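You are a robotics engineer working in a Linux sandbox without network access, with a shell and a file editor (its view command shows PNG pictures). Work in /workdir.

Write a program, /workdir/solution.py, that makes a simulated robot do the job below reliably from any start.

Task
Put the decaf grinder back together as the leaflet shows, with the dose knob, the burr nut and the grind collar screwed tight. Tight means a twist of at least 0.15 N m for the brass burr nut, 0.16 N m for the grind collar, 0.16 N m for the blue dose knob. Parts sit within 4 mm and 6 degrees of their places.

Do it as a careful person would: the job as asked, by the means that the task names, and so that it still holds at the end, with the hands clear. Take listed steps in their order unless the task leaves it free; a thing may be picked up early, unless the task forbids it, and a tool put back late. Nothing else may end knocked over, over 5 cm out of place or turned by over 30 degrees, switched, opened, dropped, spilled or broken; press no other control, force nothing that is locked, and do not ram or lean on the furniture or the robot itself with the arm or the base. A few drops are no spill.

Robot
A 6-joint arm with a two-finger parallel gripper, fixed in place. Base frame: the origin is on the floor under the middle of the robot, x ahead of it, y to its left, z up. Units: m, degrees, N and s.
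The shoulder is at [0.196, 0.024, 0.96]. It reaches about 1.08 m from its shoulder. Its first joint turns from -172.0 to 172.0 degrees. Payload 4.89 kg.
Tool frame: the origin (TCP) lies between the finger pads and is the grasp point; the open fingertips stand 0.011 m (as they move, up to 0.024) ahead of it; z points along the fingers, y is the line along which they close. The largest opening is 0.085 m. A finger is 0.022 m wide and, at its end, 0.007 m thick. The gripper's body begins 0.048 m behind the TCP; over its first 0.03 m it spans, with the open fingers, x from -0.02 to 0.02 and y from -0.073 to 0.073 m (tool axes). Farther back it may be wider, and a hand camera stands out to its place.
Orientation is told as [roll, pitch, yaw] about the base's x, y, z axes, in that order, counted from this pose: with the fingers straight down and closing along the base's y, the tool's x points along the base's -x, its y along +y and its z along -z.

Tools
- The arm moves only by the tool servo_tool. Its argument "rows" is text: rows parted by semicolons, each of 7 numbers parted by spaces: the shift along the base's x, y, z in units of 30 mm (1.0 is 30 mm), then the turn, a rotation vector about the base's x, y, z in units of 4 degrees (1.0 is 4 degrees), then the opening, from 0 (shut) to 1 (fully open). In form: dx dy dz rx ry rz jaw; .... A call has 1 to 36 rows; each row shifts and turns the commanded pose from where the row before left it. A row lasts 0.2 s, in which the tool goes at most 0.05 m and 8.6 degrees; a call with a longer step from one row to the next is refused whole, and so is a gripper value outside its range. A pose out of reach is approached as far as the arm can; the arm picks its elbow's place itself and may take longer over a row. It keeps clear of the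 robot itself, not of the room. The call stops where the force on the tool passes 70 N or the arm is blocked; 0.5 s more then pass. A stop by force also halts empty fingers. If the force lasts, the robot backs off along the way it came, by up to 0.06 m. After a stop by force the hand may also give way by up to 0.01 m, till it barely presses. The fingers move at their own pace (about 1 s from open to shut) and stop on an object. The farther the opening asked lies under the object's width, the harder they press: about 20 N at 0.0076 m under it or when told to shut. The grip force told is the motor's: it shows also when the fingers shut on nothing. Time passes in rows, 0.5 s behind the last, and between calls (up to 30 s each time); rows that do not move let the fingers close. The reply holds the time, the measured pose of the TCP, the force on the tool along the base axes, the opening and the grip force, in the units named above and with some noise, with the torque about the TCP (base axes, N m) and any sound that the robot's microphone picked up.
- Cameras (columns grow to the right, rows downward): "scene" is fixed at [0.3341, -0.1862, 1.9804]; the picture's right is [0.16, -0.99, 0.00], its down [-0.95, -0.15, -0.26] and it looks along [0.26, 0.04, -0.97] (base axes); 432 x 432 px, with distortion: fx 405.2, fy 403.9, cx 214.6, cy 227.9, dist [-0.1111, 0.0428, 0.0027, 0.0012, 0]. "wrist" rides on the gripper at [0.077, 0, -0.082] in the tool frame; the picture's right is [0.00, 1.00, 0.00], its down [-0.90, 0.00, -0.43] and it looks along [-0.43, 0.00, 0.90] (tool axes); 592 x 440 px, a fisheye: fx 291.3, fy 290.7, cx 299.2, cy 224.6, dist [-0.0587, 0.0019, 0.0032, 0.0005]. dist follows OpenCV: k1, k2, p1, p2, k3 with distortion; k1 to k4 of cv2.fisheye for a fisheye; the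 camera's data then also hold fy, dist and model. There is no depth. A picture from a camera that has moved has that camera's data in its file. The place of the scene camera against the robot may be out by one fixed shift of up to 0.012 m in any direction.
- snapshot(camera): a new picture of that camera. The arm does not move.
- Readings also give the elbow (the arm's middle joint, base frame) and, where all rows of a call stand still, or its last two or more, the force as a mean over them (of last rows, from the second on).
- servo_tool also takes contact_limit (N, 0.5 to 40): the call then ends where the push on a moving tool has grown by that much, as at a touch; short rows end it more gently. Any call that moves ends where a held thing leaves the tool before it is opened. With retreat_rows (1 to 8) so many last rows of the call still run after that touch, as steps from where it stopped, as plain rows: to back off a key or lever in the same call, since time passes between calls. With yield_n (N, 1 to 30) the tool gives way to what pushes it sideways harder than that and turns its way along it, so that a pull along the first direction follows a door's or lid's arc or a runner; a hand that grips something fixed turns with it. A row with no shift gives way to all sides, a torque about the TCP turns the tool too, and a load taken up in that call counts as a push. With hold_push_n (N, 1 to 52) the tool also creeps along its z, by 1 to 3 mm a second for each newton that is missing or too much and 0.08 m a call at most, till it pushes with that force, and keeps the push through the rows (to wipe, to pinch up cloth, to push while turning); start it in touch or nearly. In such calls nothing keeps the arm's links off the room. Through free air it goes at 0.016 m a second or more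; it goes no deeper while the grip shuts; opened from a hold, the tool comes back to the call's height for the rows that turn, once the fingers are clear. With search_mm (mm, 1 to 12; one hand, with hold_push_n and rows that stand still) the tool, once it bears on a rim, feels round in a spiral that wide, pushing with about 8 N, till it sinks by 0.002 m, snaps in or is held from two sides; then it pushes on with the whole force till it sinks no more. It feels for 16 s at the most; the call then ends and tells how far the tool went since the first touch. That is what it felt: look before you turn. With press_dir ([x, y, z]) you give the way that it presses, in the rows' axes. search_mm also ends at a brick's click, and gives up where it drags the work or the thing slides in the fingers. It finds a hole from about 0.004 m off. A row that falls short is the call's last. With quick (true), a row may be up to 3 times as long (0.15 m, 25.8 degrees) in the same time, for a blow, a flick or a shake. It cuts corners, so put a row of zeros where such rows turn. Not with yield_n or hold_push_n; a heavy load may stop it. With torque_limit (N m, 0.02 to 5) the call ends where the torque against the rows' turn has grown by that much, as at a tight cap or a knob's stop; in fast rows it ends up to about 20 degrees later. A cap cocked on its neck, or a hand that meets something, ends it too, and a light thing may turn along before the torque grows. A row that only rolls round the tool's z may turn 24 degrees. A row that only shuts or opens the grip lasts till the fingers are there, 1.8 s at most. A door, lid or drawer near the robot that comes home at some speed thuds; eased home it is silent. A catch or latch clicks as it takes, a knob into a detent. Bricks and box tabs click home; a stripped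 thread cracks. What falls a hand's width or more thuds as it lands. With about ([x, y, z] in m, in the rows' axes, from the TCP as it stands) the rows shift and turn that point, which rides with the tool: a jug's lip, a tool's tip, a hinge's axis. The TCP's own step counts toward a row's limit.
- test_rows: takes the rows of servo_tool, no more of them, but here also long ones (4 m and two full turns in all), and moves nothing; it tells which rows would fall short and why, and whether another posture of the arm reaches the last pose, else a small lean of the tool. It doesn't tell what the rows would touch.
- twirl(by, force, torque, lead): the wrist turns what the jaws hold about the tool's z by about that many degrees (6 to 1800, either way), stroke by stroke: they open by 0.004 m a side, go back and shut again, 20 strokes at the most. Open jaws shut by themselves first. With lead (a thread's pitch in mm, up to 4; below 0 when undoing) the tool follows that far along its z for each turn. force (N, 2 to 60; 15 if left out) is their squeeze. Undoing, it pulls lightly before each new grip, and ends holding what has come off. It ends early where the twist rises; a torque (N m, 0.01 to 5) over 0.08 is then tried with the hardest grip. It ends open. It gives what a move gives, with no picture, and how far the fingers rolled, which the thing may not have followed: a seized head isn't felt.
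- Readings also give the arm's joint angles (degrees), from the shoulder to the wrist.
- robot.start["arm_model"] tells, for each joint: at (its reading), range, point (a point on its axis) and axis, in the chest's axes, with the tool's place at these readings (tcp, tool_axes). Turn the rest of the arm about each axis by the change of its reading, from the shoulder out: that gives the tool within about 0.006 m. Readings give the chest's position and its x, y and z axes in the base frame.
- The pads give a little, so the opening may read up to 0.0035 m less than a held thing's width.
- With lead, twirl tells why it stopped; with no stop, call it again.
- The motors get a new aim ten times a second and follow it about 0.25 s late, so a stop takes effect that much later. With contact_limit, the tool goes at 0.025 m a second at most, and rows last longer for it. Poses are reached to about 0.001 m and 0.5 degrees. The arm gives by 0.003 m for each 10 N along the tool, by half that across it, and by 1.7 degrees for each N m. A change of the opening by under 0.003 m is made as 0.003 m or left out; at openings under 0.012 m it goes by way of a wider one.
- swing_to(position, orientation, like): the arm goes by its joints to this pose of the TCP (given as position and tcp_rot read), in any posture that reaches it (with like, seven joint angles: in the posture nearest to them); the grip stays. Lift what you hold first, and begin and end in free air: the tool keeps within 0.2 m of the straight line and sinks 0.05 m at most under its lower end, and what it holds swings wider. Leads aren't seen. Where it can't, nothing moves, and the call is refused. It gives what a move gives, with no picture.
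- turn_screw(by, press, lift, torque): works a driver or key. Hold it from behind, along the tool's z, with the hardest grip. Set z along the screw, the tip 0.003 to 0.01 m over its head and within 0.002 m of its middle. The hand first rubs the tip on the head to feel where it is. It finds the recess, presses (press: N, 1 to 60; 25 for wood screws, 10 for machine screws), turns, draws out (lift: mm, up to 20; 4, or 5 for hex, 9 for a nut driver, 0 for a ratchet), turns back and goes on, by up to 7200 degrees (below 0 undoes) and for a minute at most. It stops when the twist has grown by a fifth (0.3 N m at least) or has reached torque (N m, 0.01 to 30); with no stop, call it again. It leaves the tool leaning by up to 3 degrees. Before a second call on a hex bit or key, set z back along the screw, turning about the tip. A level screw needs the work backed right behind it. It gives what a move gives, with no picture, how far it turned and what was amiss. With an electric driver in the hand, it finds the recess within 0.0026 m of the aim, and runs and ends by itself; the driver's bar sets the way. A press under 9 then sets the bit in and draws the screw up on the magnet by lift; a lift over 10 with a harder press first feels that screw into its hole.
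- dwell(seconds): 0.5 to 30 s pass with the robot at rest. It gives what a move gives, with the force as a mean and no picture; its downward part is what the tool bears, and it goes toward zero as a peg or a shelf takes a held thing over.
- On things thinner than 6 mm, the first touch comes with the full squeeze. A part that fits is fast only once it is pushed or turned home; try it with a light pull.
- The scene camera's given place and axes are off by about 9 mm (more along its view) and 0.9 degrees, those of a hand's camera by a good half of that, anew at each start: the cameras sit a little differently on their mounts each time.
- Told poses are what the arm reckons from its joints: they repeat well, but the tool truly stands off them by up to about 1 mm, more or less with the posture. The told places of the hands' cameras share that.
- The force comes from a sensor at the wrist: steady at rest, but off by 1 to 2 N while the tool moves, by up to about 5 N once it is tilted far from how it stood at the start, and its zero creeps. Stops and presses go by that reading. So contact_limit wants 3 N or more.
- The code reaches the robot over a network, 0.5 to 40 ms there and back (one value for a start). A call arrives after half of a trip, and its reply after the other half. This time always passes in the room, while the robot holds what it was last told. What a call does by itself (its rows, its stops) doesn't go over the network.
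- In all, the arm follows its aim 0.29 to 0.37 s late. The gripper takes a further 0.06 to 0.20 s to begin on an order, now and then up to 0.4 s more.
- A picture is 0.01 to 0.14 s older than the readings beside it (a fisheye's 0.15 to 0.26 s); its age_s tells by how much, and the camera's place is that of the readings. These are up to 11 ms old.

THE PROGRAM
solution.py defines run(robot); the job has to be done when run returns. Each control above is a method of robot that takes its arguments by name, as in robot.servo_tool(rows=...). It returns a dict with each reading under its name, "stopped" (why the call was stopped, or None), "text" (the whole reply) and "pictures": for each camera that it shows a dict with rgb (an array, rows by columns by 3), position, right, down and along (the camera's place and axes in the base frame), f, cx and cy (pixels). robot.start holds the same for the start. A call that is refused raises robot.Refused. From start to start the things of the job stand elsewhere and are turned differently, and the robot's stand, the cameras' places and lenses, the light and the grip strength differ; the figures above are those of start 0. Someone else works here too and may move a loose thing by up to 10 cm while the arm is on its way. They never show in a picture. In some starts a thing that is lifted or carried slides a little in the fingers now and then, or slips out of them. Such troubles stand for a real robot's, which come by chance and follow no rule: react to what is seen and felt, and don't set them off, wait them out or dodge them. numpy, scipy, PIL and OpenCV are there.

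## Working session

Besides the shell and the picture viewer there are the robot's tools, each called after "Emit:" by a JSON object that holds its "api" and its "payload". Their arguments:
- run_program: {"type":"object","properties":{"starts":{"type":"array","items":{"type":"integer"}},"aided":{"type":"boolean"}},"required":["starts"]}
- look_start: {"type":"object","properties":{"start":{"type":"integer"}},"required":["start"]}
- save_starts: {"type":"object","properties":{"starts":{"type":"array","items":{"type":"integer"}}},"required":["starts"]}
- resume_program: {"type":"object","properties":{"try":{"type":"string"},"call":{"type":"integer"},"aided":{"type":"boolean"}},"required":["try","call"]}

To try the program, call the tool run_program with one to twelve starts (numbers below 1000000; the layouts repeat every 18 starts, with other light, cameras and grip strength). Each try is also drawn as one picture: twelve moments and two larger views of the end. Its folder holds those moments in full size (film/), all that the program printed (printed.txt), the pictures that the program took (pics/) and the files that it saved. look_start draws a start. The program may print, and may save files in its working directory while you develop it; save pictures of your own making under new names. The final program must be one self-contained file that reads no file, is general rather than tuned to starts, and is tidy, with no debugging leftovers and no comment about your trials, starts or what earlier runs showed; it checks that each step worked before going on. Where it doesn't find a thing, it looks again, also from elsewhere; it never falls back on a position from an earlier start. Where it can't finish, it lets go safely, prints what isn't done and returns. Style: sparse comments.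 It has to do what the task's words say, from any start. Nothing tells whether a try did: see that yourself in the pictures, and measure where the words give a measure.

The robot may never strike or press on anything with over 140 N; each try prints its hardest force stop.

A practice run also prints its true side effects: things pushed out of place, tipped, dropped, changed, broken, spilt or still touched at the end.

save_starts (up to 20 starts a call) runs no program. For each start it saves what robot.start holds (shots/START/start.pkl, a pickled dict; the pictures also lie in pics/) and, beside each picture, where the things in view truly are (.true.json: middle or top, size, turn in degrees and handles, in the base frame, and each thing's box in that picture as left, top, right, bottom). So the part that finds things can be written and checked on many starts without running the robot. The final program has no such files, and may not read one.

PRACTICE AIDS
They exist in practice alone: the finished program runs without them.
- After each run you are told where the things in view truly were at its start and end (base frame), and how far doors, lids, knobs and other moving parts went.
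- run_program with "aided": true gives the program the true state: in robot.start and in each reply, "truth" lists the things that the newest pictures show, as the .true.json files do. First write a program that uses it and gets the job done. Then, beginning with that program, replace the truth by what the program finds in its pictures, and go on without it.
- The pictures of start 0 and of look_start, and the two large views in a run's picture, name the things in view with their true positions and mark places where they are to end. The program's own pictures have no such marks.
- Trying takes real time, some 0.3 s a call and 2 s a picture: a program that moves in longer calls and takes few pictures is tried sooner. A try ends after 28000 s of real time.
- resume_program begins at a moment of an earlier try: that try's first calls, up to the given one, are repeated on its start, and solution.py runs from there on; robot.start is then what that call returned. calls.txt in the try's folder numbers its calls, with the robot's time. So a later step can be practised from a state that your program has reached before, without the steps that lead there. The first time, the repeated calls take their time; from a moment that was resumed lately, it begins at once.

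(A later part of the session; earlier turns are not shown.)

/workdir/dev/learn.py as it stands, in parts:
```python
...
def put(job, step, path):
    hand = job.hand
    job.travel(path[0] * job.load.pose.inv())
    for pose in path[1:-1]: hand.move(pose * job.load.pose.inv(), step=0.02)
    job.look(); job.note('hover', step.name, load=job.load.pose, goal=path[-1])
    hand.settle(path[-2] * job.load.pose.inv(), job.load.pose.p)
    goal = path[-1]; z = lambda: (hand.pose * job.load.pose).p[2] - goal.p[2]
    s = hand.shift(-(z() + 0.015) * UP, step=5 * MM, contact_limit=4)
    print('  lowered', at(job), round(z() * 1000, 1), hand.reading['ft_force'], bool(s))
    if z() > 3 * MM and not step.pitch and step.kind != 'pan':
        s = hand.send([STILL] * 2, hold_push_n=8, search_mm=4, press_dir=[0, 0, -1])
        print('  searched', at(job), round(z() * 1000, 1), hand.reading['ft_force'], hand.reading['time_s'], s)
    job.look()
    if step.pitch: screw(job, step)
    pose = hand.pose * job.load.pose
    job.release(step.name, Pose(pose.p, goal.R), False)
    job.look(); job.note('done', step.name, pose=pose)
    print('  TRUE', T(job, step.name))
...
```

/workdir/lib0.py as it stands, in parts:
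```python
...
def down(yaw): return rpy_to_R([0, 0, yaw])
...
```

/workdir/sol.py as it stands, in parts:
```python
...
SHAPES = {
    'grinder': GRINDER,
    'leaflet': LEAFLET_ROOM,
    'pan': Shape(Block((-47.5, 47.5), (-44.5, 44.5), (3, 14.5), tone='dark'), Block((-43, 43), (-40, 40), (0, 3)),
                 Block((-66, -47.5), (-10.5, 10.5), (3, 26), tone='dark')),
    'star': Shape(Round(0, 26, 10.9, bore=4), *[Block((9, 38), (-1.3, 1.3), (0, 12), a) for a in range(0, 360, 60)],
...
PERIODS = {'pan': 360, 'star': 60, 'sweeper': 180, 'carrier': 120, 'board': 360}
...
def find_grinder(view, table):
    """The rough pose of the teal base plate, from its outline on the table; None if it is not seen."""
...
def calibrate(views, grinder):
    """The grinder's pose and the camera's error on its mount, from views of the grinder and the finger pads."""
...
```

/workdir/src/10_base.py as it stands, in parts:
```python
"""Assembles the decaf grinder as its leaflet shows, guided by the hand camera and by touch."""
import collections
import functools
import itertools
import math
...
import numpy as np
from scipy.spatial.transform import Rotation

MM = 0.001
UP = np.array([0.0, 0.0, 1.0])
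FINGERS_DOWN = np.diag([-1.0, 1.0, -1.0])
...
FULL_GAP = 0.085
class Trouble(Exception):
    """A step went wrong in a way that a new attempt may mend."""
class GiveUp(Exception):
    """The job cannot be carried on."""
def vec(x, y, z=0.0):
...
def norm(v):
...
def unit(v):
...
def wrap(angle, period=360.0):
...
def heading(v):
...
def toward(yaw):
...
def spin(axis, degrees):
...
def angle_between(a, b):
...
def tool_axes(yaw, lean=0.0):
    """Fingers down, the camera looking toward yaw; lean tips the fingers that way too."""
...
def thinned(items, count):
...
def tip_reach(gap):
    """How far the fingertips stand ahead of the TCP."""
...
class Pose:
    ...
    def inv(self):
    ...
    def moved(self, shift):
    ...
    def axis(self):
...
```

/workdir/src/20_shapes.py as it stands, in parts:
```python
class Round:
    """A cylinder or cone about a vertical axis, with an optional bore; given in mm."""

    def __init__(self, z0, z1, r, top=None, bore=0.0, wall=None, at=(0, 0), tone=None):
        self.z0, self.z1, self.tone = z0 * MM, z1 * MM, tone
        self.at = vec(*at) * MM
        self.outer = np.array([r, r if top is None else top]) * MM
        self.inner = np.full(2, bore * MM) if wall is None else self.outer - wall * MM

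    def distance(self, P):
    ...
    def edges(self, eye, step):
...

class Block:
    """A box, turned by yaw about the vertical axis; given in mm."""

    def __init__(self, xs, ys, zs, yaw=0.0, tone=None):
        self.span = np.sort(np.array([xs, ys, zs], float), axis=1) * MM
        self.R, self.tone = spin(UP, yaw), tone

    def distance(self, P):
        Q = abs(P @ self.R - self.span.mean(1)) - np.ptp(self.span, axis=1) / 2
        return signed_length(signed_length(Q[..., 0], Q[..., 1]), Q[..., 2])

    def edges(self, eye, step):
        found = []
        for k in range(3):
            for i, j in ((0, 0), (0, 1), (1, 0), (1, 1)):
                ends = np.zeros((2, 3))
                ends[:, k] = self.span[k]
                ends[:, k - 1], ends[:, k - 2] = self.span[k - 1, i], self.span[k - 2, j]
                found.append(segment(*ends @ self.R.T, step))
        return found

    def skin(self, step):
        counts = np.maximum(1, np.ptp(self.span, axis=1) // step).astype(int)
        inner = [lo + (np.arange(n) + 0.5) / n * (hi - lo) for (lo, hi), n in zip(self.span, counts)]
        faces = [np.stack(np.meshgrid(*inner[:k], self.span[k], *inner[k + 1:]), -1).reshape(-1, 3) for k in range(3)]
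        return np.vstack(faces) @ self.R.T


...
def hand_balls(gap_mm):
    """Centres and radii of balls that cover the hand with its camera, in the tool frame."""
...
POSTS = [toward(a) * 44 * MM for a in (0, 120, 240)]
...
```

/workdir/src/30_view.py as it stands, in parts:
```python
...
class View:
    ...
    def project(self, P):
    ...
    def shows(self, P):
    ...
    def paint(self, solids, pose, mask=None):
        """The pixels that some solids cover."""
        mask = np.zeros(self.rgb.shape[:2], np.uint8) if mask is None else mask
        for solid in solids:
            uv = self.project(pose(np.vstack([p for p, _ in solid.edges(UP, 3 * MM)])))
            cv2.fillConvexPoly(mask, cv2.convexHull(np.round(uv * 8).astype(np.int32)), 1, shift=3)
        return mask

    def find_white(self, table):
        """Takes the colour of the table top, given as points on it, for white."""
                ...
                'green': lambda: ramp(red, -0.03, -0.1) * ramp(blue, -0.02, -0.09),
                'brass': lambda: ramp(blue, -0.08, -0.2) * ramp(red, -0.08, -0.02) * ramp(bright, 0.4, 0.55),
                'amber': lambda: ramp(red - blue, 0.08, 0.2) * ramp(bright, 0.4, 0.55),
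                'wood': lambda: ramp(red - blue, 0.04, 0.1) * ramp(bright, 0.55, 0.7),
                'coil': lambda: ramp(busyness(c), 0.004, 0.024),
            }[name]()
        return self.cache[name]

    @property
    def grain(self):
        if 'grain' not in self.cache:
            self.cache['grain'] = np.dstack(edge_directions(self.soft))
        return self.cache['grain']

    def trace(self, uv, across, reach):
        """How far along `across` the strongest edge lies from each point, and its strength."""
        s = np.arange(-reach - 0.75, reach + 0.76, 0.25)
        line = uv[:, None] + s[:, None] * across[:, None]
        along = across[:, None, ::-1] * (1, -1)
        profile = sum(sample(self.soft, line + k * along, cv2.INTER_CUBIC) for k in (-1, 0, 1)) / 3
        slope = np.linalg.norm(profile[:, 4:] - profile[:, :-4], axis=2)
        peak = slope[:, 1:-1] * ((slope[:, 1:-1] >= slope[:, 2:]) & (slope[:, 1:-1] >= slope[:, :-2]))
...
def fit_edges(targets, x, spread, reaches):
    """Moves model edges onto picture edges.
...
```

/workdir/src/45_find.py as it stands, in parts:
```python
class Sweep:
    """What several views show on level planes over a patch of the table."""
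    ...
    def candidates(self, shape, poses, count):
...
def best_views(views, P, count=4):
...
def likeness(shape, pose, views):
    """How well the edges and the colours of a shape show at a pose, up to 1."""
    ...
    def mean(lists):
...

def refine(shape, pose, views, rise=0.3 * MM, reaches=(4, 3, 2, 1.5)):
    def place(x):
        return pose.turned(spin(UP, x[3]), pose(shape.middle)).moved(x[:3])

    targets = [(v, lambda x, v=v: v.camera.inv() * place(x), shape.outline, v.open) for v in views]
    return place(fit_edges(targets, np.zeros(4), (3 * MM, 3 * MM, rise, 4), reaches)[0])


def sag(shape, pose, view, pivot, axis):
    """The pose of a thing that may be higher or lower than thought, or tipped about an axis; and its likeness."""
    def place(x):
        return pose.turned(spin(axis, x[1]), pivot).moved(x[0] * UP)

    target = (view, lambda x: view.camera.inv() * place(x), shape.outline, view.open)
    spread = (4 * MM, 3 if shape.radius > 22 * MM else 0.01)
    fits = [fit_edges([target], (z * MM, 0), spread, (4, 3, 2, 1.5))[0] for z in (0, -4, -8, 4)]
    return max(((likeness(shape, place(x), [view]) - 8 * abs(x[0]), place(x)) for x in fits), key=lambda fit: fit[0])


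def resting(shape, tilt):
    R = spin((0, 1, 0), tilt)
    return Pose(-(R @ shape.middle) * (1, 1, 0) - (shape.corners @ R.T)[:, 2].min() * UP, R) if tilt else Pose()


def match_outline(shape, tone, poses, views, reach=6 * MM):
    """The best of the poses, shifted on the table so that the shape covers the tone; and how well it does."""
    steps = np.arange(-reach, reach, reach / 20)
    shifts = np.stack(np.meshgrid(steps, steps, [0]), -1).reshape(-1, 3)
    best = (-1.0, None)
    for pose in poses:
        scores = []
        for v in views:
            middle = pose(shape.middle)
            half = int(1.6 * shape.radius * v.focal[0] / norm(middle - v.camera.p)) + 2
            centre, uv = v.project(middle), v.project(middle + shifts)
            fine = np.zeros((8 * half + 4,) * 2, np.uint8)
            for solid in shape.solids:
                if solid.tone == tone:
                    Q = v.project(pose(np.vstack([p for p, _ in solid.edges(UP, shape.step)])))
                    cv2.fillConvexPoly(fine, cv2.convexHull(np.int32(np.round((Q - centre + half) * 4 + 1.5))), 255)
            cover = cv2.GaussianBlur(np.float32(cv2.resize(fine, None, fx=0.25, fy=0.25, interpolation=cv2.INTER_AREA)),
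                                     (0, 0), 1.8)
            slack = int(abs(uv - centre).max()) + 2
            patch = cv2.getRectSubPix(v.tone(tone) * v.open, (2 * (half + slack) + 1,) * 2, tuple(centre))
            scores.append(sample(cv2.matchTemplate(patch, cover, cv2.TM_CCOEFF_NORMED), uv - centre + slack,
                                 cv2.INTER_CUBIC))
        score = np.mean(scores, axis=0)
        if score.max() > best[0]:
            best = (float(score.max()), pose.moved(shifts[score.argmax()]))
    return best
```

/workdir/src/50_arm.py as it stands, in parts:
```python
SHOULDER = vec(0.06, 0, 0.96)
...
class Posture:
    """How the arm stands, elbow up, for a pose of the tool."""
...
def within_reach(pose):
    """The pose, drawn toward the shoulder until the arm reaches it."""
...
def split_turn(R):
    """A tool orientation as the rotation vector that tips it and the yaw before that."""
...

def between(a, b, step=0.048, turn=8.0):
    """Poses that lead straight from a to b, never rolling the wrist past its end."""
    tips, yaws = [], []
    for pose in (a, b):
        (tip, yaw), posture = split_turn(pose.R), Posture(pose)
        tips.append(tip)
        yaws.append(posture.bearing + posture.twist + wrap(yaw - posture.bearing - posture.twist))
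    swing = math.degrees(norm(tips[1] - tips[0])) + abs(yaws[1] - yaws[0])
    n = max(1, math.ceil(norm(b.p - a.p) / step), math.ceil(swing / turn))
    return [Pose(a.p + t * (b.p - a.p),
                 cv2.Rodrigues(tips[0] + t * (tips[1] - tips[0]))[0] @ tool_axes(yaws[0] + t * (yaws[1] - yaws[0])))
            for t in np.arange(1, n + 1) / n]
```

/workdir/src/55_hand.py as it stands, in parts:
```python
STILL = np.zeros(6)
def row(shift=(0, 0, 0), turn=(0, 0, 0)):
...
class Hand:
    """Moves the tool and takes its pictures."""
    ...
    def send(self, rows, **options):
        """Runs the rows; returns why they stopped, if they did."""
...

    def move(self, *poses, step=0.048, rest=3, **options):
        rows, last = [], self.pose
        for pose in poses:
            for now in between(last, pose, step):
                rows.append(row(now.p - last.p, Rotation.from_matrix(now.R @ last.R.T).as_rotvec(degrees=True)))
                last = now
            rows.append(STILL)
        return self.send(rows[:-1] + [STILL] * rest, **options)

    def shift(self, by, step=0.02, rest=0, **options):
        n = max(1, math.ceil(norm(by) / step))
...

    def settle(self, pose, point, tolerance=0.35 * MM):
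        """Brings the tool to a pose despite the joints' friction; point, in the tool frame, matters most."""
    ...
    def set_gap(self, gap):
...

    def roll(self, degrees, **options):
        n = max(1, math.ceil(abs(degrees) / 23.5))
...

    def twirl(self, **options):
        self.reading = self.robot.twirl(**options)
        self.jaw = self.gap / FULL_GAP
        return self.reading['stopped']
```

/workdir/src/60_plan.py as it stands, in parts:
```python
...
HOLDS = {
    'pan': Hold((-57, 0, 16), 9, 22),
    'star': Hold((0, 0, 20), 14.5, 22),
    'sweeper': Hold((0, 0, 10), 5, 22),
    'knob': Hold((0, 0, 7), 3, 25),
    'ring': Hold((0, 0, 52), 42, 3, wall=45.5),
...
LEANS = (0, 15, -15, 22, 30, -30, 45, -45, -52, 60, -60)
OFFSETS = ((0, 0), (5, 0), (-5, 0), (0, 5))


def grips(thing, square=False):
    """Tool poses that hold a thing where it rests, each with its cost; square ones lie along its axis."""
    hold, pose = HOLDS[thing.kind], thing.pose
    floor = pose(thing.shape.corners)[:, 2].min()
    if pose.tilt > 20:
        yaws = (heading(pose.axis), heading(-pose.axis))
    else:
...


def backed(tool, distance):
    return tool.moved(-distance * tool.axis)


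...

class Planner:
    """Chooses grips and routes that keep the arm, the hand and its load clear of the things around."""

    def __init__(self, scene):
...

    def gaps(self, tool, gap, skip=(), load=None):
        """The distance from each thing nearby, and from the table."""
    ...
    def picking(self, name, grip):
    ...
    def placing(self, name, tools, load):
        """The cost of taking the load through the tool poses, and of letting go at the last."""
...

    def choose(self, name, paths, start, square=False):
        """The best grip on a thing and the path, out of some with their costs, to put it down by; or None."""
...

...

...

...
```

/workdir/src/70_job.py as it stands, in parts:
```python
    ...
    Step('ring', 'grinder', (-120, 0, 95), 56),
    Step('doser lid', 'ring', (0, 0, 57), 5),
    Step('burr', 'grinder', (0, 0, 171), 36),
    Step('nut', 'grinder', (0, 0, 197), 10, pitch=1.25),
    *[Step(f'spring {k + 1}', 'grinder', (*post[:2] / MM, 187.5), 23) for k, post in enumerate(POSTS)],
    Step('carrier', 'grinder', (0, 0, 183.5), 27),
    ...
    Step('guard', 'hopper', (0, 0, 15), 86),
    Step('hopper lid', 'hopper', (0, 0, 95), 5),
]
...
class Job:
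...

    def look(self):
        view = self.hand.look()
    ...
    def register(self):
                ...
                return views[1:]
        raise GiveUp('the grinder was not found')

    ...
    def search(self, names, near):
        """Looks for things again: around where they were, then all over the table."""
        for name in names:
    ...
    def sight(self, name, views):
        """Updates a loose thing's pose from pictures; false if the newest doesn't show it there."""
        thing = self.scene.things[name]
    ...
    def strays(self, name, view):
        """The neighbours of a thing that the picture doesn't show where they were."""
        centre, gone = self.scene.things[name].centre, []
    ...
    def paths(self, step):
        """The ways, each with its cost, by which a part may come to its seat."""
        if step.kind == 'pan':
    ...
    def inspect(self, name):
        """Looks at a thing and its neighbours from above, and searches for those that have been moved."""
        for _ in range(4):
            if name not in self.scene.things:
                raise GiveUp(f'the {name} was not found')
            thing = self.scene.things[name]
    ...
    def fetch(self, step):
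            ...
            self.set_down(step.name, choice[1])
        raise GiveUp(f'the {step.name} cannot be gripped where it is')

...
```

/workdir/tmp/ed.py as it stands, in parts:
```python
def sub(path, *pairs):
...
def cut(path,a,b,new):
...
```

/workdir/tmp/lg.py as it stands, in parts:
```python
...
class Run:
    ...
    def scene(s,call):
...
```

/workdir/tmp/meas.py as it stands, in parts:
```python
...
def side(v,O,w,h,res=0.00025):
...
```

```bash
cd /workdir && cp -r src tmp/src_v9 && python3 - <<'E'
exec(open('tmp/ed.py').read())
sub('src/10_base.py',"from scipy.spatial.transform import Rotation","from scipy import ndimage, sparse\nfrom scipy.sparse.csgraph import dijkstra\nfrom scipy.spatial.transform import Rotation")
# shapes
sub('src/20_shapes.py',"class Round:\n",'''class Solid:
    @functools.cached_property
    def hull(self):
        return np.vstack([points for points, _ in self.edges(UP, 2 * MM)])


class Round(Solid):
''',"class Block:","class Block(Solid):")
sub('src/30_view.py',"""            uv = self.project(pose(np.vstack([p for p, _ in solid.edges(UP, 3 * MM)])))
""","""            uv = self.project(pose(solid.hull))
""")
sub('src/45_find.py',"Q = v.project(pose(np.vstack([p for p, _ in solid.edges(UP, shape.step)])))","Q = v.project(pose(solid.hull))")
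cut('src/45_find.py',"def sag(","def resting(",'''def sag(shape, pose, view, pivot, axis):
    """The pose of a held thing that may have slid down, or tipped about an axis."""
    def place(x):
        return pose.turned(spin(axis, x[1]), pivot).moved(x[0] * UP)

    target = (view, lambda x: view.camera.inv() * place(x), shape.outline, view.open)
    best = (0.3, pose)
    for tip, z in itertools.product((0.001, 3)[:1 + (shape.radius > 22 * MM)], (0, -4, -8)):
        x = fit_edges([target], (z * MM, 0), (4 * MM, tip), (4, 3, 2, 1.5))[0]
        score = likeness(shape, place(x), [view]) - 8 * abs(x[0]) - 0.015 * tip
        best = max(best, (score, place(x)), key=lambda fit: fit[0])
    return best[1]


''')
sub('src/45_find.py',"def refine(shape, pose, views, rise=0.3 * MM, reaches=(4, 3, 2, 1.5)):","def refine(shape, pose, views, reaches=(6, 4, 3, 2, 1.5)):","(3 * MM, 3 * MM, rise, 4)","(3 * MM, 3 * MM, 0.3 * MM, 4)")
# arm
cut('src/50_arm.py',"def between(",None,'''def blend(a, b):
    """The degrees of turn from pose a to b, and the tool's axes at any share of it; the wrist stays within its range."""
    tips, yaws = [], []
    for pose in (a, b):
        (tip, yaw), posture = split_turn(pose.R), Posture(pose)
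        tips.append(tip)
        yaws.append(posture.bearing + posture.twist + wrap(yaw - posture.bearing - posture.twist))
    swing = math.degrees(norm(tips[1] - tips[0])) + abs(yaws[1] - yaws[0])
    return swing, lambda t: (cv2.Rodrigues(tips[0] + t * (tips[1] - tips[0]))[0]
                             @ tool_axes(yaws[0] + t * (yaws[1] - yaws[0])))


def between(a, b, step=0.048, turn=8.0):
    """Poses that lead straight from a to b."""
    swing, axes = blend(a, b)
    n = max(1, math.ceil(norm(b.p - a.p) / step), math.ceil(swing / turn))
    return [Pose(a.p + t * (b.p - a.p), axes(t)) for t in np.arange(1, n + 1) / n]


def backed(tool, distance):
    return tool.moved(-distance * tool.axis)


def lifted(pose, height):
    return pose.moved(height * UP)
''')
cut('src/55_hand.py',"    def move(","    def shift(",'''    def move(self, *poses, step=0.048, rest=3):
        rows, last = [], self.pose
        for pose in poses:
            if rows and angle_between(rows[-1][:3], pose.p - last.p) > 60:
                rows.append(STILL)
            for now in between(last, pose, step):
                rows.append(row(now.p - last.p, Rotation.from_matrix(now.R @ last.R.T).as_rotvec(degrees=True)))
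                last = now
        return self.send(rows + [STILL] * rest)

''')
cut('src/55_hand.py',"    def roll(",None,'''    def twirl(self, **options):
        """Turns what is between the fingers; returns how far they rolled and why they stopped, if they did."""
        self.reading = self.robot.twirl(**options)
        self.jaw = self.gap / FULL_GAP
        return self.reading.get('fingers rolled', 0.0), self.reading['stopped'] or ''
''')
E
cat > src/47_scene.py <<'E'
SUPPORTS = {'board': ('pin', 'spring'), 'stand': ('hopper',)}
BY_SIZE = (('board', 'pan', 'ring', 'doser lid', 'burr', 'carrier', 'collar', 'hopper', 'hopper lid', 'star'),
           ('stand', 'sweeper', 'knob', 'nut', 'pin', 'guard'), ('spring',))
# The tilts at which a thing can lie on its side.
TILTS = {'hopper': (60.5,), 'spring': (90,), 'pin': (90,), 'knob': (90,), 'nut': (90,), 'ring': (90,),
         'guard': (90, 108.5)}
FLOORS = {'board': 8 * MM, 'grinder': 18 * MM}
TABLE_X, TABLE_Y = (-0.29, 0.34), (-0.59, 0.59)


def kind_of(name):
    return name.rstrip(' 123')


def ways_to_rest(kind, tilt):
    """The poses in which a thing rests on the table at a tilt, about the origin."""
    shape = SHAPES[kind]
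    period = PERIODS.get(kind, 1) if tilt == 0 else 180 if len(shape.solids) == 1 else 360
    step = min(math.degrees(4.5 * MM / shape.radius), 15) * (2 if tilt and shape.radius > 30 * MM else 1)
    return [Pose(R=spin(UP, yaw)) * resting(shape, tilt) for yaw in np.arange(0, period, step)]


def footprint(points):
    return cv2.convexHull(np.float32(points[:, :2]))


def inside(outline, p):
    """How far a point lies inside a footprint."""
    return cv2.pointPolygonTest(outline, tuple(p[:2]), True)


class Thing:
    def __init__(self, kind, pose, loose=True):
        self.kind, self.shape, self.pose, self.loose = kind, SHAPES[kind], pose, loose

    @property
    def centre(self):
        return self.pose(self.shape.middle)

    @property
    def corners(self):
        return self.pose(self.shape.corners)

    def distance(self, P):
        return self.shape.distance((P - self.pose.p) @ self.pose.R)

    def clashes(self, other):
        """Whether the two take up the same room, by more than a rough find explains."""
        if self.kind in SUPPORTS.get(other.kind, ()) or other.kind in SUPPORTS.get(self.kind, ()):
            return False
        if other.kind in FLOORS or not other.loose:
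            return other.distance(self.pose(self.shape.skin)).min() < -3 * MM
        return any(inside(footprint(a.corners), b.centre) > -0.8 * inside(footprint(b.corners), b.centre)
                   for a, b in ((self, other), (other, self)))


class Scene:
    """Where the things stand, as far as is known."""

    def __init__(self, grinder):
        self.frame, self.table = grinder, grinder.p[2]
        self.things = {kind: Thing(kind, grinder, loose=False) for kind in ('grinder', 'leaflet')}
        x, y = np.meshgrid(np.arange(-0.26, 0.14, 0.02), np.arange(-0.58, 0.58, 0.02))
        self.tabletop = grinder(np.c_[x.ravel(), y.ravel(), 0 * x.ravel()])

    def distances(self, points, radii, skip=(), within=0.025):
        """How far some balls are from each of the things that they come near."""
        found = {}
        for name, thing in self.things.items():
            near = np.linalg.norm(points - thing.centre, axis=1) - radii < thing.shape.radius + within
            if name not in skip and near.any():
                found[name] = min(within, (thing.distance(points[near]) - radii[near]).min())
        return found

    def floor(self, p):
        """The height of the table, the board or the grinder's plate under a point."""
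        for name, height in FLOORS.items():
            thing = self.things.get(name)
            if thing and inside(footprint(thing.pose(thing.shape.solids[0].hull)), p) > -2 * MM:
                return self.table + height
        return self.table

    def on_grinder(self, thing):
        return thing.corners[:, 2].min() > self.table + 14 * MM

    def mask(self, view, skip=(), plate=True):
        """Closes the parts of a picture that show known things."""
        covered = np.zeros_like(view.free)
        for name, thing in self.things.items():
            if name not in skip and name != 'leaflet':
                bare = name in SUPPORTS or name == 'grinder' and not plate
                view.paint(thing.shape.solids[bare:], thing.pose, covered)
        view.open = view.free * (1 - cv2.dilate(covered, np.ones((3, 3), np.uint8)))

    def unmask(self, view, name):
        """Closes the parts of a picture where other things may hide this one."""
        raised = self.on_grinder(self.things[name])
        self.mask(view, [other for other, thing in self.things.items() if other == name or raised and not thing.loose])

    def examine(self, kind, pose, views):
        """How well a thing that rests about so shows in the views, and its better pose."""
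        shape = SHAPES[kind]
        middle, bottom = pose(shape.middle), pose(shape.corners)[:, 2].min()
        floor = self.table if kind in SUPPORTS else bottom if bottom > self.table + 0.05 else self.floor(middle)
        views = best_views(views, pose(thinned(shape.corners, 60)))
        if not views:
            return 0.0, pose
        if kind == 'spring':
            spot = Pose((*middle[:2], floor), self.frame.R)
            return match_outline(shape, 'coil', [spot * k for tilt in (0, 90) for k in ways_to_rest(kind, tilt)], views)
        levels = (floor, floor + 5 * MM) if kind == 'hopper' and pose.tilt < 10 else (floor,)
        poses = [refine(shape, pose.moved((z - bottom) * UP), views) for z in levels]
        if kind not in PERIODS and pose.tilt < 10:
            poses = [Pose(k.p, self.frame.R) for k in poses]
        return max(((likeness(shape, k, views), k) for k in poses), key=lambda found: found[0])

    def find(self, names, views, xs=TABLE_X, ys=TABLE_Y, plate=False):
        """Looks for things on a patch of the table, or on the plate too; the large ones first, to mask them."""
        for kinds in BY_SIZE:
            for count in (3, 8):
                wanted = [name for name in names if kind_of(name) in kinds and name not in self.things]
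                if wanted:
                    for view in views:
                        self.mask(view, plate=not plate)
                    sweep = Sweep(views, self.frame, xs, ys)
                    self.admit(wanted, [found for kind in sorted(set(map(kind_of, wanted)))
                                        for found in self.propose(kind, sweep, count, plate)])

    def propose(self, kind, sweep, count, plate):
        groups = [[0, 90]] if kind == 'spring' else [[tilt] for tilt in (0, *TILTS.get(kind, ()))]
        levels = [0] + [FLOORS['board']] * (kind in SUPPORTS['board']) + [FLOORS['grinder']] * plate
        for tilts in groups:
            poses = [lifted(pose, z) for tilt in tilts for pose in ways_to_rest(kind, tilt) for z in levels]
            for rough, pose in sweep.candidates(SHAPES[kind], poses, count + 3 * (kind == 'spring')):
                score, pose = self.examine(kind, pose, sweep.views)
                yield score * rough if kind == 'spring' else score, Thing(kind, pose)

    def admit(self, names, found):
        for score, thing in sorted(found, key=lambda pair: -pair[0]):
            name = next((n for n in names if kind_of(n) == thing.kind and n not in self.things), None)
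            printed = self.things['leaflet'].distance(thing.centre) < -25 * MM
            if name and score > 0.38 and not printed:
                if not any(thing.clashes(other) for n, other in self.things.items() if n != 'leaflet'):
                    thing.score = score
                    self.things[name] = thing
E
python3 - <<'E'
exec(open('/workdir/tmp/ed.py').read())
P='/workdir/src/60_plan.py'
cut(P,"def backed(","class Planner:",'''def cheapest_walk(cost, a, b):
    """The rows and columns of the cheapest walk over a grid from cell a to cell b."""
    cells = np.arange(cost.size).reshape(cost.shape)
    steps = ((cells[:-1], cells[1:], 1), (cells[:, :-1], cells[:, 1:], 1),
             (cells[:-1, :-1], cells[1:, 1:], 1.41), (cells[1:, :-1], cells[:-1, 1:], 1.41))
    i, j, length = np.hstack([[p.ravel(), q.ravel(), np.full(p.size, k)] for p, q, k in steps])
    i, j = i.astype(int), j.astype(int)
    graph = sparse.csr_matrix((length * (cost.flat[i] + cost.flat[j]), (i, j)), shape=(cost.size,) * 2)
    onward = dijkstra(graph, directed=False, indices=cells[b], return_predecessors=True)[1]
    walk = [cells[a]]
    while walk[-1] != cells[b]:
        walk.append(onward[walk[-1]])
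    return np.unravel_index(walk, cost.shape)


def turning(a, b):
    """A cost for rolling the wrist from one pose to another."""
    twist = Posture(b).twist
    return abs(twist - Posture(a).twist) / 60 + (abs(twist) / 120) ** 2


''')
cut(P,"    def choose(",None,'''    def best_path(self, name, load, grip, paths, bound=math.inf, known=None):
        """The cost and the path, out of some with their costs, that suit a grip best; no path if none is under bound."""
        best, known = (bound, None), {} if known is None else known
        for cost, path in paths if bound > 0 else ():
            tools = [pose * load.pose.inv() for pose in path]
            cost += turning(grip, tools[-1]) + angle_between(tools[-1].axis, -UP) / 15
            if cost < best[0]:
                key = tuple(np.round(np.r_[tools[0].p, tools[-1].p, tools[-1].R.ravel() / 20] / MM))
                if key not in known:
                    known[key] = self.placing(name, tools, load)
                if cost + known[key] < best[0]:
                    best = (cost + known[key], path)
        return best

    def choose(self, name, paths, start, square=False):
        """The best grip on a thing and the path to put it down by, or None."""
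        thing, known = self.scene.things[name], {}
        best, tried = (math.inf, None), 0
        options = [(cost + turning(start, grip), grip) for cost, grip in grips(thing, square) if Posture(grip).sound]
        for cost, grip in sorted(options, key=lambda option: option[0]):
            if cost >= best[0] or tried > 12:
                break
            tried += best[1] is not None
            cost += self.picking(name, grip)
            if cost < best[0]:
                load = Thing(thing.kind, grip.inv() * thing.pose)
                extra, path = self.best_path(name, load, grip, paths, best[0] - cost, known)
                if path:
                    best = (cost + extra, (grip, path))
        return best[1]

    def detours(self, name, thing):
        """Lists of paths to free spots on the table, where a part can be taken anew: upright, or else as it lies."""
        ring = np.array([toward(a) for a in range(0, 360, 30)] + [vec(0, 0)]) * thing.shape.radius * 0.8 + 5 * MM * UP
        ranked = []
        for p in self.scene.tabletop:
            x, y, _ = self.scene.frame.inv()(p)
            if 0.42 < norm((p - SHOULDER)[:2]) < 0.8 and x > -0.24 + thing.shape.radius and abs(y) < 0.5:
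                distances = self.scene.distances(p + ring, np.zeros(len(ring)), [name], 0.12)
                room = min(distances.values(), default=0.12)
                if room > 10 * MM:
                    ranked.append((norm(p - thing.centre) - 10 * min(room, 0.06) - 4 * distances.get('grinder', 0.12), p))
        spots = []
        for _, p in sorted(ranked, key=lambda pair: pair[0]):
            if len(spots) < 3 and all(norm(p - other) > 0.08 for other in spots):
                spots.append(p)
        for rest in (Pose(), resting(thing.shape, thing.pose.tilt))[:1 + (thing.pose.tilt > 20)]:
            fussy = thing.kind == 'pan' or rest.tilt > 20
            for spot in spots:
                goals = [(a, Pose(spot, spin(UP, heading(spot - SHOULDER) + a)) * rest) for a in range(-180, 180, 15)]
                yield [(fussy * abs(a) / 15, [lifted(goal, 0.02), goal]) for a, goal in goals]

    def vantage(self, thing, gap):
        """A pose, clear of everything, from which the camera looks down on a thing."""
        above = vec(*thing.centre[:2], max(self.scene.table + 0.15, thing.corners[:, 2].max() + 0.1))
        bearing = Posture(Pose(above, FINGERS_DOWN)).bearing
        ways = itertools.product(np.arange(0, 0.3, 0.04), (0, -45, 45, -90, 90))
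        for rise, turn in sorted(ways, key=lambda way: way[0] + abs(way[1]) / 1500):
            tool = within_reach(Pose(above + 0.055 * toward(bearing + turn) + rise * UP, tool_axes(bearing + turn)))
            if self.clear([tool], gap, None, 20 * MM):
                return tool
        raise Trouble(f'the {thing.kind} cannot be looked at')

    def clear(self, poses, gap, load, margin, skip=()):
        """Whether the straight ways between the poses keep a margin from all things."""
        tools = poses[:1] + [tool for a, b in zip(poses, poses[1:]) for tool in between(a, b, step=0.025, turn=12)]
        return all(min(self.gaps(tool, gap, skip, load)[0].values(), default=1) > margin for tool in tools)

    def way_out(self, tool, gap):
        """The nearest pose, back along the fingers, from which the hand can rise straight up."""
        poses = [within_reach(backed(tool, back)) for back in (0, 0.03, 0.06, 0.1)]
        return next((k for k in poses if self.clear([k, within_reach(lifted(k, 0.15))], gap, None, 0, ['leaflet'])), tool)

    def route(self, start, goal, gap, load):
        """Waypoints from the start to the goal."""
        if not load and self.clear([start, goal], gap, load, 8 * MM):
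            return [goal]
        a, b = self.way_out(start, gap), self.way_out(goal, gap)
        hanging = max(k.p[2] - self.gaps(k, gap, load=load)[1] for k in (a, b))
        ways = [[within_reach(lifted(k, max(0.0, z - k.p[2]))) for k in (a, b)] for z in hanging + np.arange(0.12, 0.5, 0.02)]
        ways = [(18 * MM, way) for way in ways]
        if load:
            ways.insert(0, (7 * MM, self.low_way(a, b, gap, load)))
        for margin, way in ways:
            if self.clear(way, gap, load, margin):
                poses = [start, a, *way, b, goal]
                return [k for last, k in zip(poses, poses[1:-1]) if norm(k.p - last.p) > 2 * MM] + [goal]
        raise Trouble('there is no clear way for the hand')

    def headroom(self, tools, gap, load):
        """For each cell of the grid, how high the load's centre has to be for the hand and the load to pass."""
        relief = np.zeros(GRID.shape[:2], np.float32)
        for thing in self.scene.things.values():
            for solid in thing.shape.solids:
                P = self.scene.frame.inv()(thing.pose(solid.hull))
                cells = cv2.convexHull(np.int32(np.round((P[:, :2] - GRID[0, 0]) / CELL)))
                relief = np.maximum(relief, cv2.fillConvexPoly(0 * relief, cells, float(P[:, 2].max())))
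        points, radii = hand_balls(round(gap / MM))
        balls = []
        for tool in tools:
            wrist, sizes = (k[-3:] for k in Posture(tool).balls())
            P = np.vstack([tool(points), wrist, tool(load.corners)]) - tool(load.centre)
            r = np.r_[radii, sizes, np.zeros(len(load.corners))]
            balls.append([np.hypot(P[:, 0], P[:, 1]) + r, r - P[:, 2]])
        reach, depth = np.hstack(balls)
        disks = [(k, cv2.getStructuringElement(cv2.MORPH_ELLIPSE, (2 * k + 7,) * 2)) for k in range(int(reach.max() / CELL) + 1)]
        return np.max([cv2.dilate(relief, disk) + depth[reach >= k * CELL].max() for k, disk in disks], axis=0) + 14 * MM

    def low_way(self, a, b, gap, load):
        """Waypoints that keep a load as near the bare table as the things on it allow, so that it cannot fall far."""
        frame, axes = self.scene.frame, blend(a, b)[1]
        need = self.headroom([a] + between(a, b, step=1, turn=25), gap, load)
        ends = [frame.inv()(tool(load.centre)) for tool in (a, b)]
        brink = (GRID[..., 0] < TABLE_X[0] + 0.06) | (abs(GRID[..., 1]) > TABLE_Y[1] - 0.06)
        cost = 1 + (need - need.min()) / 0.015 + 6 * brink
        walk = cheapest_walk(cost, *[np.unravel_index(np.linalg.norm(GRID - p[:2], axis=2).argmin(), need.shape) for p in ends])
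        P = np.c_[GRID[walk], ndimage.grey_closing(ndimage.maximum_filter1d(need[walk], 5), 9)]
        share = np.cumsum(1 / cost[walk]) / np.sum(1 / cost[walk])
        stops = [(vec(*p[:2], max(p[2], P[k, 2])), t) for p, k, t in zip(ends, (0, -1), (0, 1))]
        stops[1:1] = zip(P[2:-2:2], share[2:-2:2])
        return [within_reach(Pose(frame(p) - axes(t) @ load.centre, axes(t))) for p, t in stops]
''')
sub(P,"OFFSETS = ((0, 0), (5, 0), (-5, 0), (0, 5))\n","""OFFSETS = ((0, 0), (5, 0), (-5, 0), (0, 5))
CELL = 0.01
GRID = np.stack(np.meshgrid(np.arange(-0.32, 0.42, CELL), np.arange(-0.62, 0.62, CELL)), -1)
""","    floor = pose(thing.shape.corners)[:, 2].min()\n","    floor = thing.corners[:, 2].min()\n")
E
cat > src/70_work.py <<'E'
TABLE_GUESS = 0.74
CARRY_STEP = 0.024


class Worker:
    """Finds loose things, picks them up and sets them down."""

    def __init__(self, robot):
        self.hand = Hand(robot)
        self.scene = self.planner = self.load = None
        self.grip_gap = 0.0

    def note(self, *words, **values):
        pass

    def look(self):
        view = self.hand.look()
        view.find_white(self.scene.tabletop)
        return view

    def travel(self, goal):
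        route = self.planner.route(self.hand.pose, goal, self.hand.span, self.load)
        stopped = self.hand.move(*route, step=CARRY_STEP if self.load else 0.048)
        self.check_grip()
        if stopped or norm(self.hand.pose.p - goal.p) > 8 * MM:
            raise Trouble('the hand did not get where it was sent')

    def register(self):
        """Finds the grinder, and with it the camera's error on its mount; returns the pictures taken."""
        for y, yaw in ((-0.12, 0), (-0.4, -30), (0.15, 10), (-0.25, 20)):
            self.hand.move(Pose((0.62, y, 1.2), tool_axes(yaw)))
            views = [self.hand.look()]
            grinder = find_grinder(views[0], TABLE_GUESS)
            if grinder is None:
                continue
            for x, z, turn, lean in ((-60, 300, 90, 0), (-60, 300, 0, 0), (-60, 300, -90, 0), (-130, 260, 0, 20)):
                self.hand.move(within_reach(grinder * Pose(vec(x, 0, z) * MM, tool_axes(turn, lean))))
                views.append(self.hand.look())
            grinder, mount, share = calibrate(views, grinder)
            if share > 0.5:
                self.hand.mount, self.scene = mount, Scene(grinder)
                self.planner = Planner(self.scene)
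                for view in views:
                    view.camera = view.told * mount
                    view.find_white(self.scene.tabletop)
                return views[1:]
        raise GiveUp('the grinder was not found')

    def views_from(self, spots, height):
        """Pictures from above some spots, given in the grinder's frame."""
        views = []
        for x, y in spots:
            poses = (within_reach(self.scene.frame * Pose((x, y, z), tool_axes(0))) for z in np.arange(height, 0.5, 0.04))
            pose = next((k for k in poses if self.planner.clear([k], self.hand.span, None, 20 * MM)), None)
            if pose:
                self.travel(pose)
                views.append(self.look())
        return views

    def survey(self, names, views=(), shift=0.0, plate=False):
        spots = [(x + shift, y - shift) for x, y in ((-0.17, 0.13), (-0.17, 0.38), (0.05, 0.38), (0.05, 0.13),
                                                     (0.05, -0.13), (0.05, -0.38), (-0.17, -0.38), (-0.17, -0.13))]
        self.scene.find(names, [*views, *self.views_from(spots, 0.28)], plate=plate)

    def search(self, names, near):
        """Looks for things again: around where they were, then all over the table."""
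        for name in names:
            self.scene.things.pop(name, None)
        x, y, _ = self.scene.frame.inv()(near)
        views = self.views_from([(x + dx, y + dy) for dx, dy in ((-0.03, -0.09), (0.11, 0), (-0.03, 0.09))], 0.22)
        for plate in (False, True):
            self.scene.find(names, views, np.clip((x - 0.2, x + 0.2), *TABLE_X), np.clip((y - 0.2, y + 0.2), *TABLE_Y), plate)
        for shift, plate in ((0.0, False), (-0.04, True)):
            if any(name not in self.scene.things for name in names):
                self.survey(names, views, shift, plate)
        self.note('search', names, found={n: (self.scene.things[n].score, self.scene.things[n].pose.p, self.scene.things[n].pose.tilt) for n in names if n in self.scene.things})

    def sight(self, name, views):
        """Updates a loose thing's pose from pictures; false if the newest doesn't show it there."""
        thing = self.scene.things[name]
        for view in views:
            self.scene.unmask(view, name)
        score, pose = self.scene.examine(thing.kind, thing.pose, views if thing.kind == 'spring' else views[-1:])
        self.note('sight', name, score=score, pose=pose, old=thing.pose)
        if score < 0.3:
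            return False
        thing.pose = pose
        return True

    def strays(self, name, view):
        """The neighbours of a thing that the picture doesn't show where they were."""
        centre, gone = self.scene.things[name].centre, []
        for other, thing in self.scene.things.items():
            if thing.loose and other != name and other not in SUPPORTS and norm(thing.centre - centre) < 0.24:
                self.scene.unmask(view, other)
                if view.shows(thinned(thing.corners, 100)).mean() > 0.7 and unit(view.camera.p - thing.centre)[2] > 0.7:
                    score = self.scene.examine(thing.kind, thing.pose, [view])[0]
                    self.note('stray', other, score=score)
                    if score < 0.2:
                        gone.append(other)
        return gone

    def inspect(self, name):
        """Looks at a thing and its neighbours from above, and searches for those that have been moved."""
        searched = []
        for _ in range(4):
            if name not in self.scene.things:
                self.search([name], self.hand.pose.p)
            if name not in self.scene.things:
                raise GiveUp(f'the {name} was not found')
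            thing = self.scene.things[name]
            self.travel(self.planner.vantage(thing, self.hand.span))
            view = self.look()
            gone = [other for other in self.strays(name, view) if other not in searched]
            gone += [] if self.sight(name, [view]) else [name]
            if not gone:
                return view
            self.search(gone, thing.centre)
            searched += gone
        raise Trouble('it does not stay put')

    def pick(self, name, grip, view):
        """Closes the fingers on a thing, after a last look from just above it."""
        thing, hand = self.scene.things[name], self.hand
        hold, planned = HOLDS[thing.kind], thing.pose
        rise = thing.corners[:, 2].max() + 18 * MM - grip(vec(0, 0, tip_reach(hold.width)))[2]
        distance = rise / -grip.axis[2]
        hand.jaw = hold.wide / FULL_GAP
        self.travel(within_reach(backed(grip, distance)))
        if (not self.sight(name, [view, self.look()]) or norm(thing.pose(hold.anchor) - planned(hold.anchor)) > 6 * MM
                or abs(thing.pose.axis @ planned.axis) < 0.9):
            raise Trouble('it is not where it was')
        grip = thing.pose * planned.inv() * grip
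        hand.settle(backed(grip, distance), vec(0, 0, 0.02), tolerance=0.7 * MM)
        if hand.shift(grip.axis * ((grip.p - hand.pose.p) @ grip.axis), step=5 * MM, rest=1, contact_limit=5):
            if norm(hand.pose.p - grip.p) > 4 * MM:
                raise Trouble('the fingers met something on their way')
            hand.shift(-1 * MM * grip.axis)
        hand.set_gap(0)
        if abs(hand.gap - hold.width) > min(4 * MM, hold.width / 2):
            raise Trouble('the fingers missed it')
        view = self.look()
        self.scene.unmask(view, name)
        expected = thing.pose.moved(grip.R[:, 1] * ((view.tool.p - grip.p) @ grip.R[:, 1]))
        pose = expected if thing.kind == 'spring' else refine(thing.shape, expected, [view], (4, 3, 2, 1.5))
        self.note('gripped', name, pose=pose, old=expected, tool=view.tool)
        self.load, self.grip_gap = Thing(thing.kind, view.tool.inv() * pose), hand.gap
        del self.scene.things[name]

    @property
    def held(self):
        """Where the load is."""
        return self.hand.pose * self.load.pose

    @property
    def gripping(self):
        return bool(self.load) and self.hand.gap > self.grip_gap - 2.5 * MM

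    def holding_at(self, pose):
        """The tool's pose that puts the load at a pose."""
        return pose * self.load.pose.inv()

    def check_grip(self):
        if self.load and not self.gripping:
            raise Trouble('it slipped out of the fingers')

    def check_load(self):
        """Looks whether the load has slid in the fingers."""
        if self.load.kind != 'spring':
            view = self.look()
            pivot = view.tool(vec(0, 0, tip_reach(self.grip_gap) - 7 * MM))
            pose = sag(self.load.shape, view.tool * self.load.pose, view, pivot, view.tool.R[:, 1])
            self.note('hover', self.load.kind, pose=pose, old=view.tool * self.load.pose)
            self.load.pose = view.tool.inv() * pose

    def lower(self, goal):
        """Lowers the load until it touches, at most to a little under a pose."""
        self.hand.shift((goal.p[2] - self.held.p[2] - 5 * MM) * UP, step=5 * MM, contact_limit=4)
        self.check_grip()

    def set_down(self, name, path):
        self.travel(self.holding_at(path[0]))
        self.check_load()
        self.hand.settle(self.holding_at(path[0]), self.load.pose.p, tolerance=1 * MM)
        self.lower(path[-1])
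        self.release(name, path[-1], loose=True)

    def put_aside(self, name):
        for paths in self.planner.detours(name, Thing(self.load.kind, self.held)):
            path = self.planner.best_path(name, self.load, self.hand.pose, paths)[1]
            if path:
                return self.set_down(name, path)
        raise GiveUp(f'there is no room to put the {name} down')

    def release(self, name, pose, loose):
        self.scene.things[name], self.load = Thing(self.load.kind, pose, loose), None
        self.withdraw(HOLDS[kind_of(name)].free)

    def withdraw(self, gap):
        self.hand.set_gap(gap)
        self.hand.move(within_reach(backed(self.hand.pose, 0.05)), step=0.02)
E
cat > src/80_job.py <<'E'
class Step:
    """A step of the leaflet, in mm: the part, its seat and yaw in the grinder's frame, how far above the seat it
    meets its guide, and the turns and pitch of its thread if it is screwed on."""

    def __init__(self, name, seat, entry, yaw=0.0, turns=0, pitch=0.0):
        self.name, self.kind = name, kind_of(name)
        self.seat, self.entry, self.yaw, self.turns, self.pitch = vec(*seat) * MM, entry * MM, yaw, turns, pitch
        self.thread = turns * pitch * MM


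STEPS = [
    Step('pan', (-120, 0, 18), 4),
    Step('star', (-120, 0, 95), 52, yaw=90),
    Step('sweeper', (-120, 0, 121), 26, yaw=90),
    Step('knob', (-120, 0, 137), 10, turns=6, pitch=1.25),
    Step('ring', (-120, 0, 95), 56),
    Step('doser lid', (-120, 0, 151.3), 5),
    Step('burr', (0, 0, 170.3), 37),
    Step('nut', (0, 0, 196), 11, turns=6, pitch=1.25),
    *[Step(f'spring {k + 1}', (*post[:2] / MM, 187.5), 23) for k, post in enumerate(POSTS)],
    Step('carrier', (0, 0, 183.5), 27),
    Step('collar', (0, 0, 178), 60, turns=3, pitch=2.2),
    Step('pin', (0, -69, 150), 22),
    Step('hopper', (0, 0, 224), 13),
    Step('guard', (0, 0, 239), 86),
    Step('hopper lid', (0, 0, 318.5), 5),
]
HOVER = 14 * MM
TIGHT = 0.24
ATTEMPTS = 8


class Job(Worker):
    """Works through the leaflet."""

    def seat(self, step, yaw=0.0):
        return self.scene.frame * Pose(step.seat, spin(UP, step.yaw + yaw))

    def paths(self, step):
        """The ways, each with its cost, by which a part may come to its seat."""
        if step.kind == 'pan':
            seat = self.seat(step)
            over = lifted(seat, 12 * MM)
            entries = [(abs(a) / 30, over.moved(seat.R @ toward(a + 180) * 0.11)) for a in range(-90, 91, 30)]
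            return [(cost, [lifted(entry, 0.02), entry, over, seat]) for cost, entry in entries]
        seats = [self.seat(step, yaw) for yaw in range(0, 360, PERIODS.get(step.kind, 15))]
        return [(drop / 2, [lifted(seat, step.entry + HOVER), lifted(seat, drop * MM + step.thread)])
                for seat in seats for drop in ((0, 4, 8) if step.kind == 'spring' else (0,))]

    def fetch(self, step):
        """Takes up a part so that it can go to its seat, by way of a roomier spot if need be; returns the path."""
        for _ in range(4):
            view = self.inspect(step.name)
            thing = self.scene.things[step.name]
            choice = self.planner.choose(step.name, self.paths(step), self.hand.pose, square=bool(step.turns))
            if choice:
                self.pick(step.name, choice[0], view)
                return choice[1]
            detours = self.planner.detours(step.name, thing)
            choice = next(filter(None, (self.planner.choose(step.name, k, self.hand.pose) for k in detours)), None)
            if not choice:
                break
            self.pick(step.name, choice[0], view)
            self.set_down(step.name, choice[1])
        raise GiveUp(f'the {step.name} cannot be gripped where it is')

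    def insert(self, step, path):
        """Takes the load along its path and down onto its seat or thread, feeling for the way in where it stands proud."""
        hand, goal = self.hand, path[-1]

        def height():
            return self.held.p[2] - goal.p[2]

        if not self.over_seat(step, self.held):
            self.travel(self.holding_at(path[0]))
            self.check_load()
            hand.move(*map(self.holding_at, path[1:-1] or path[:1]), step=0.02, rest=1)
        for reach in (4, 7):
            hand.settle(self.holding_at(path[-2]), self.load.pose.p, tolerance=(0.6 if self.load.shape.radius > 0.05 else 0.35) * MM)
            self.lower(goal)
            self.note('lowered', step.name, height=height(), pose=self.held)
            if height() > (1.5 if step.turns else 2.5) * MM and step.kind != 'pan':
                hand.send([STILL] * 2, hold_push_n=8, search_mm=reach, press_dir=[0, 0, -1])
                self.check_grip()
                self.note('searched', step.name, height=height(), pose=self.held)
            if height() < {'spring': 9, 'pan': 5, 'guard': 25}.get(step.kind, 3) * MM:
                return
            hand.shift((path[-2].p[2] - self.held.p[2]) * UP, step=0.01, rest=3)
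            self.check_grip()
            self.check_load()
        hand.move(*map(self.holding_at, path[-2::-1]), step=0.02)
        raise Trouble('it does not go down on its seat')

    def over_seat(self, step, pose):
        return norm((pose.p - self.seat(step).p)[:2]) < 15 * MM

    def screw(self, step):
        """Screws the load down until the twist has risen to TIGHT; undoes it if that comes too soon."""
        hand, due, turned = self.hand, step.turns * 360, 0.0
        for force in (20, 30, 40):
            ahead = max(due - turned, 0)
            rolled, why = hand.twirl(by=ahead + 400, force=force, torque=TIGHT, lead=step.pitch if ahead else 0.05)
            turned += abs(rolled)
            self.note('twirled', step.name, rolled=rolled, why=why, pose=self.held)
            if 'rose to the torque' in why and turned > due - 400:
                return
        if turned < due - 400:
            hand.twirl(by=-turned - 540, force=40, lead=-step.pitch)
        hand.set_gap(0)
        hand.shift((step.entry + HOVER) * UP, step=2 * MM, contact_limit=10)
        raise Trouble('it does not screw down tight')

    def seen_at(self, step, seat):
        """The part's pose if a new picture shows it at about its seat."""
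        shape, view = SHAPES[step.kind], self.look()
        if step.kind == 'spring':
            score, pose = match_outline(shape, 'coil', [seat], [view], reach=3 * MM)
            self.note('seen', step.name, score=score, pose=pose, old=seat)
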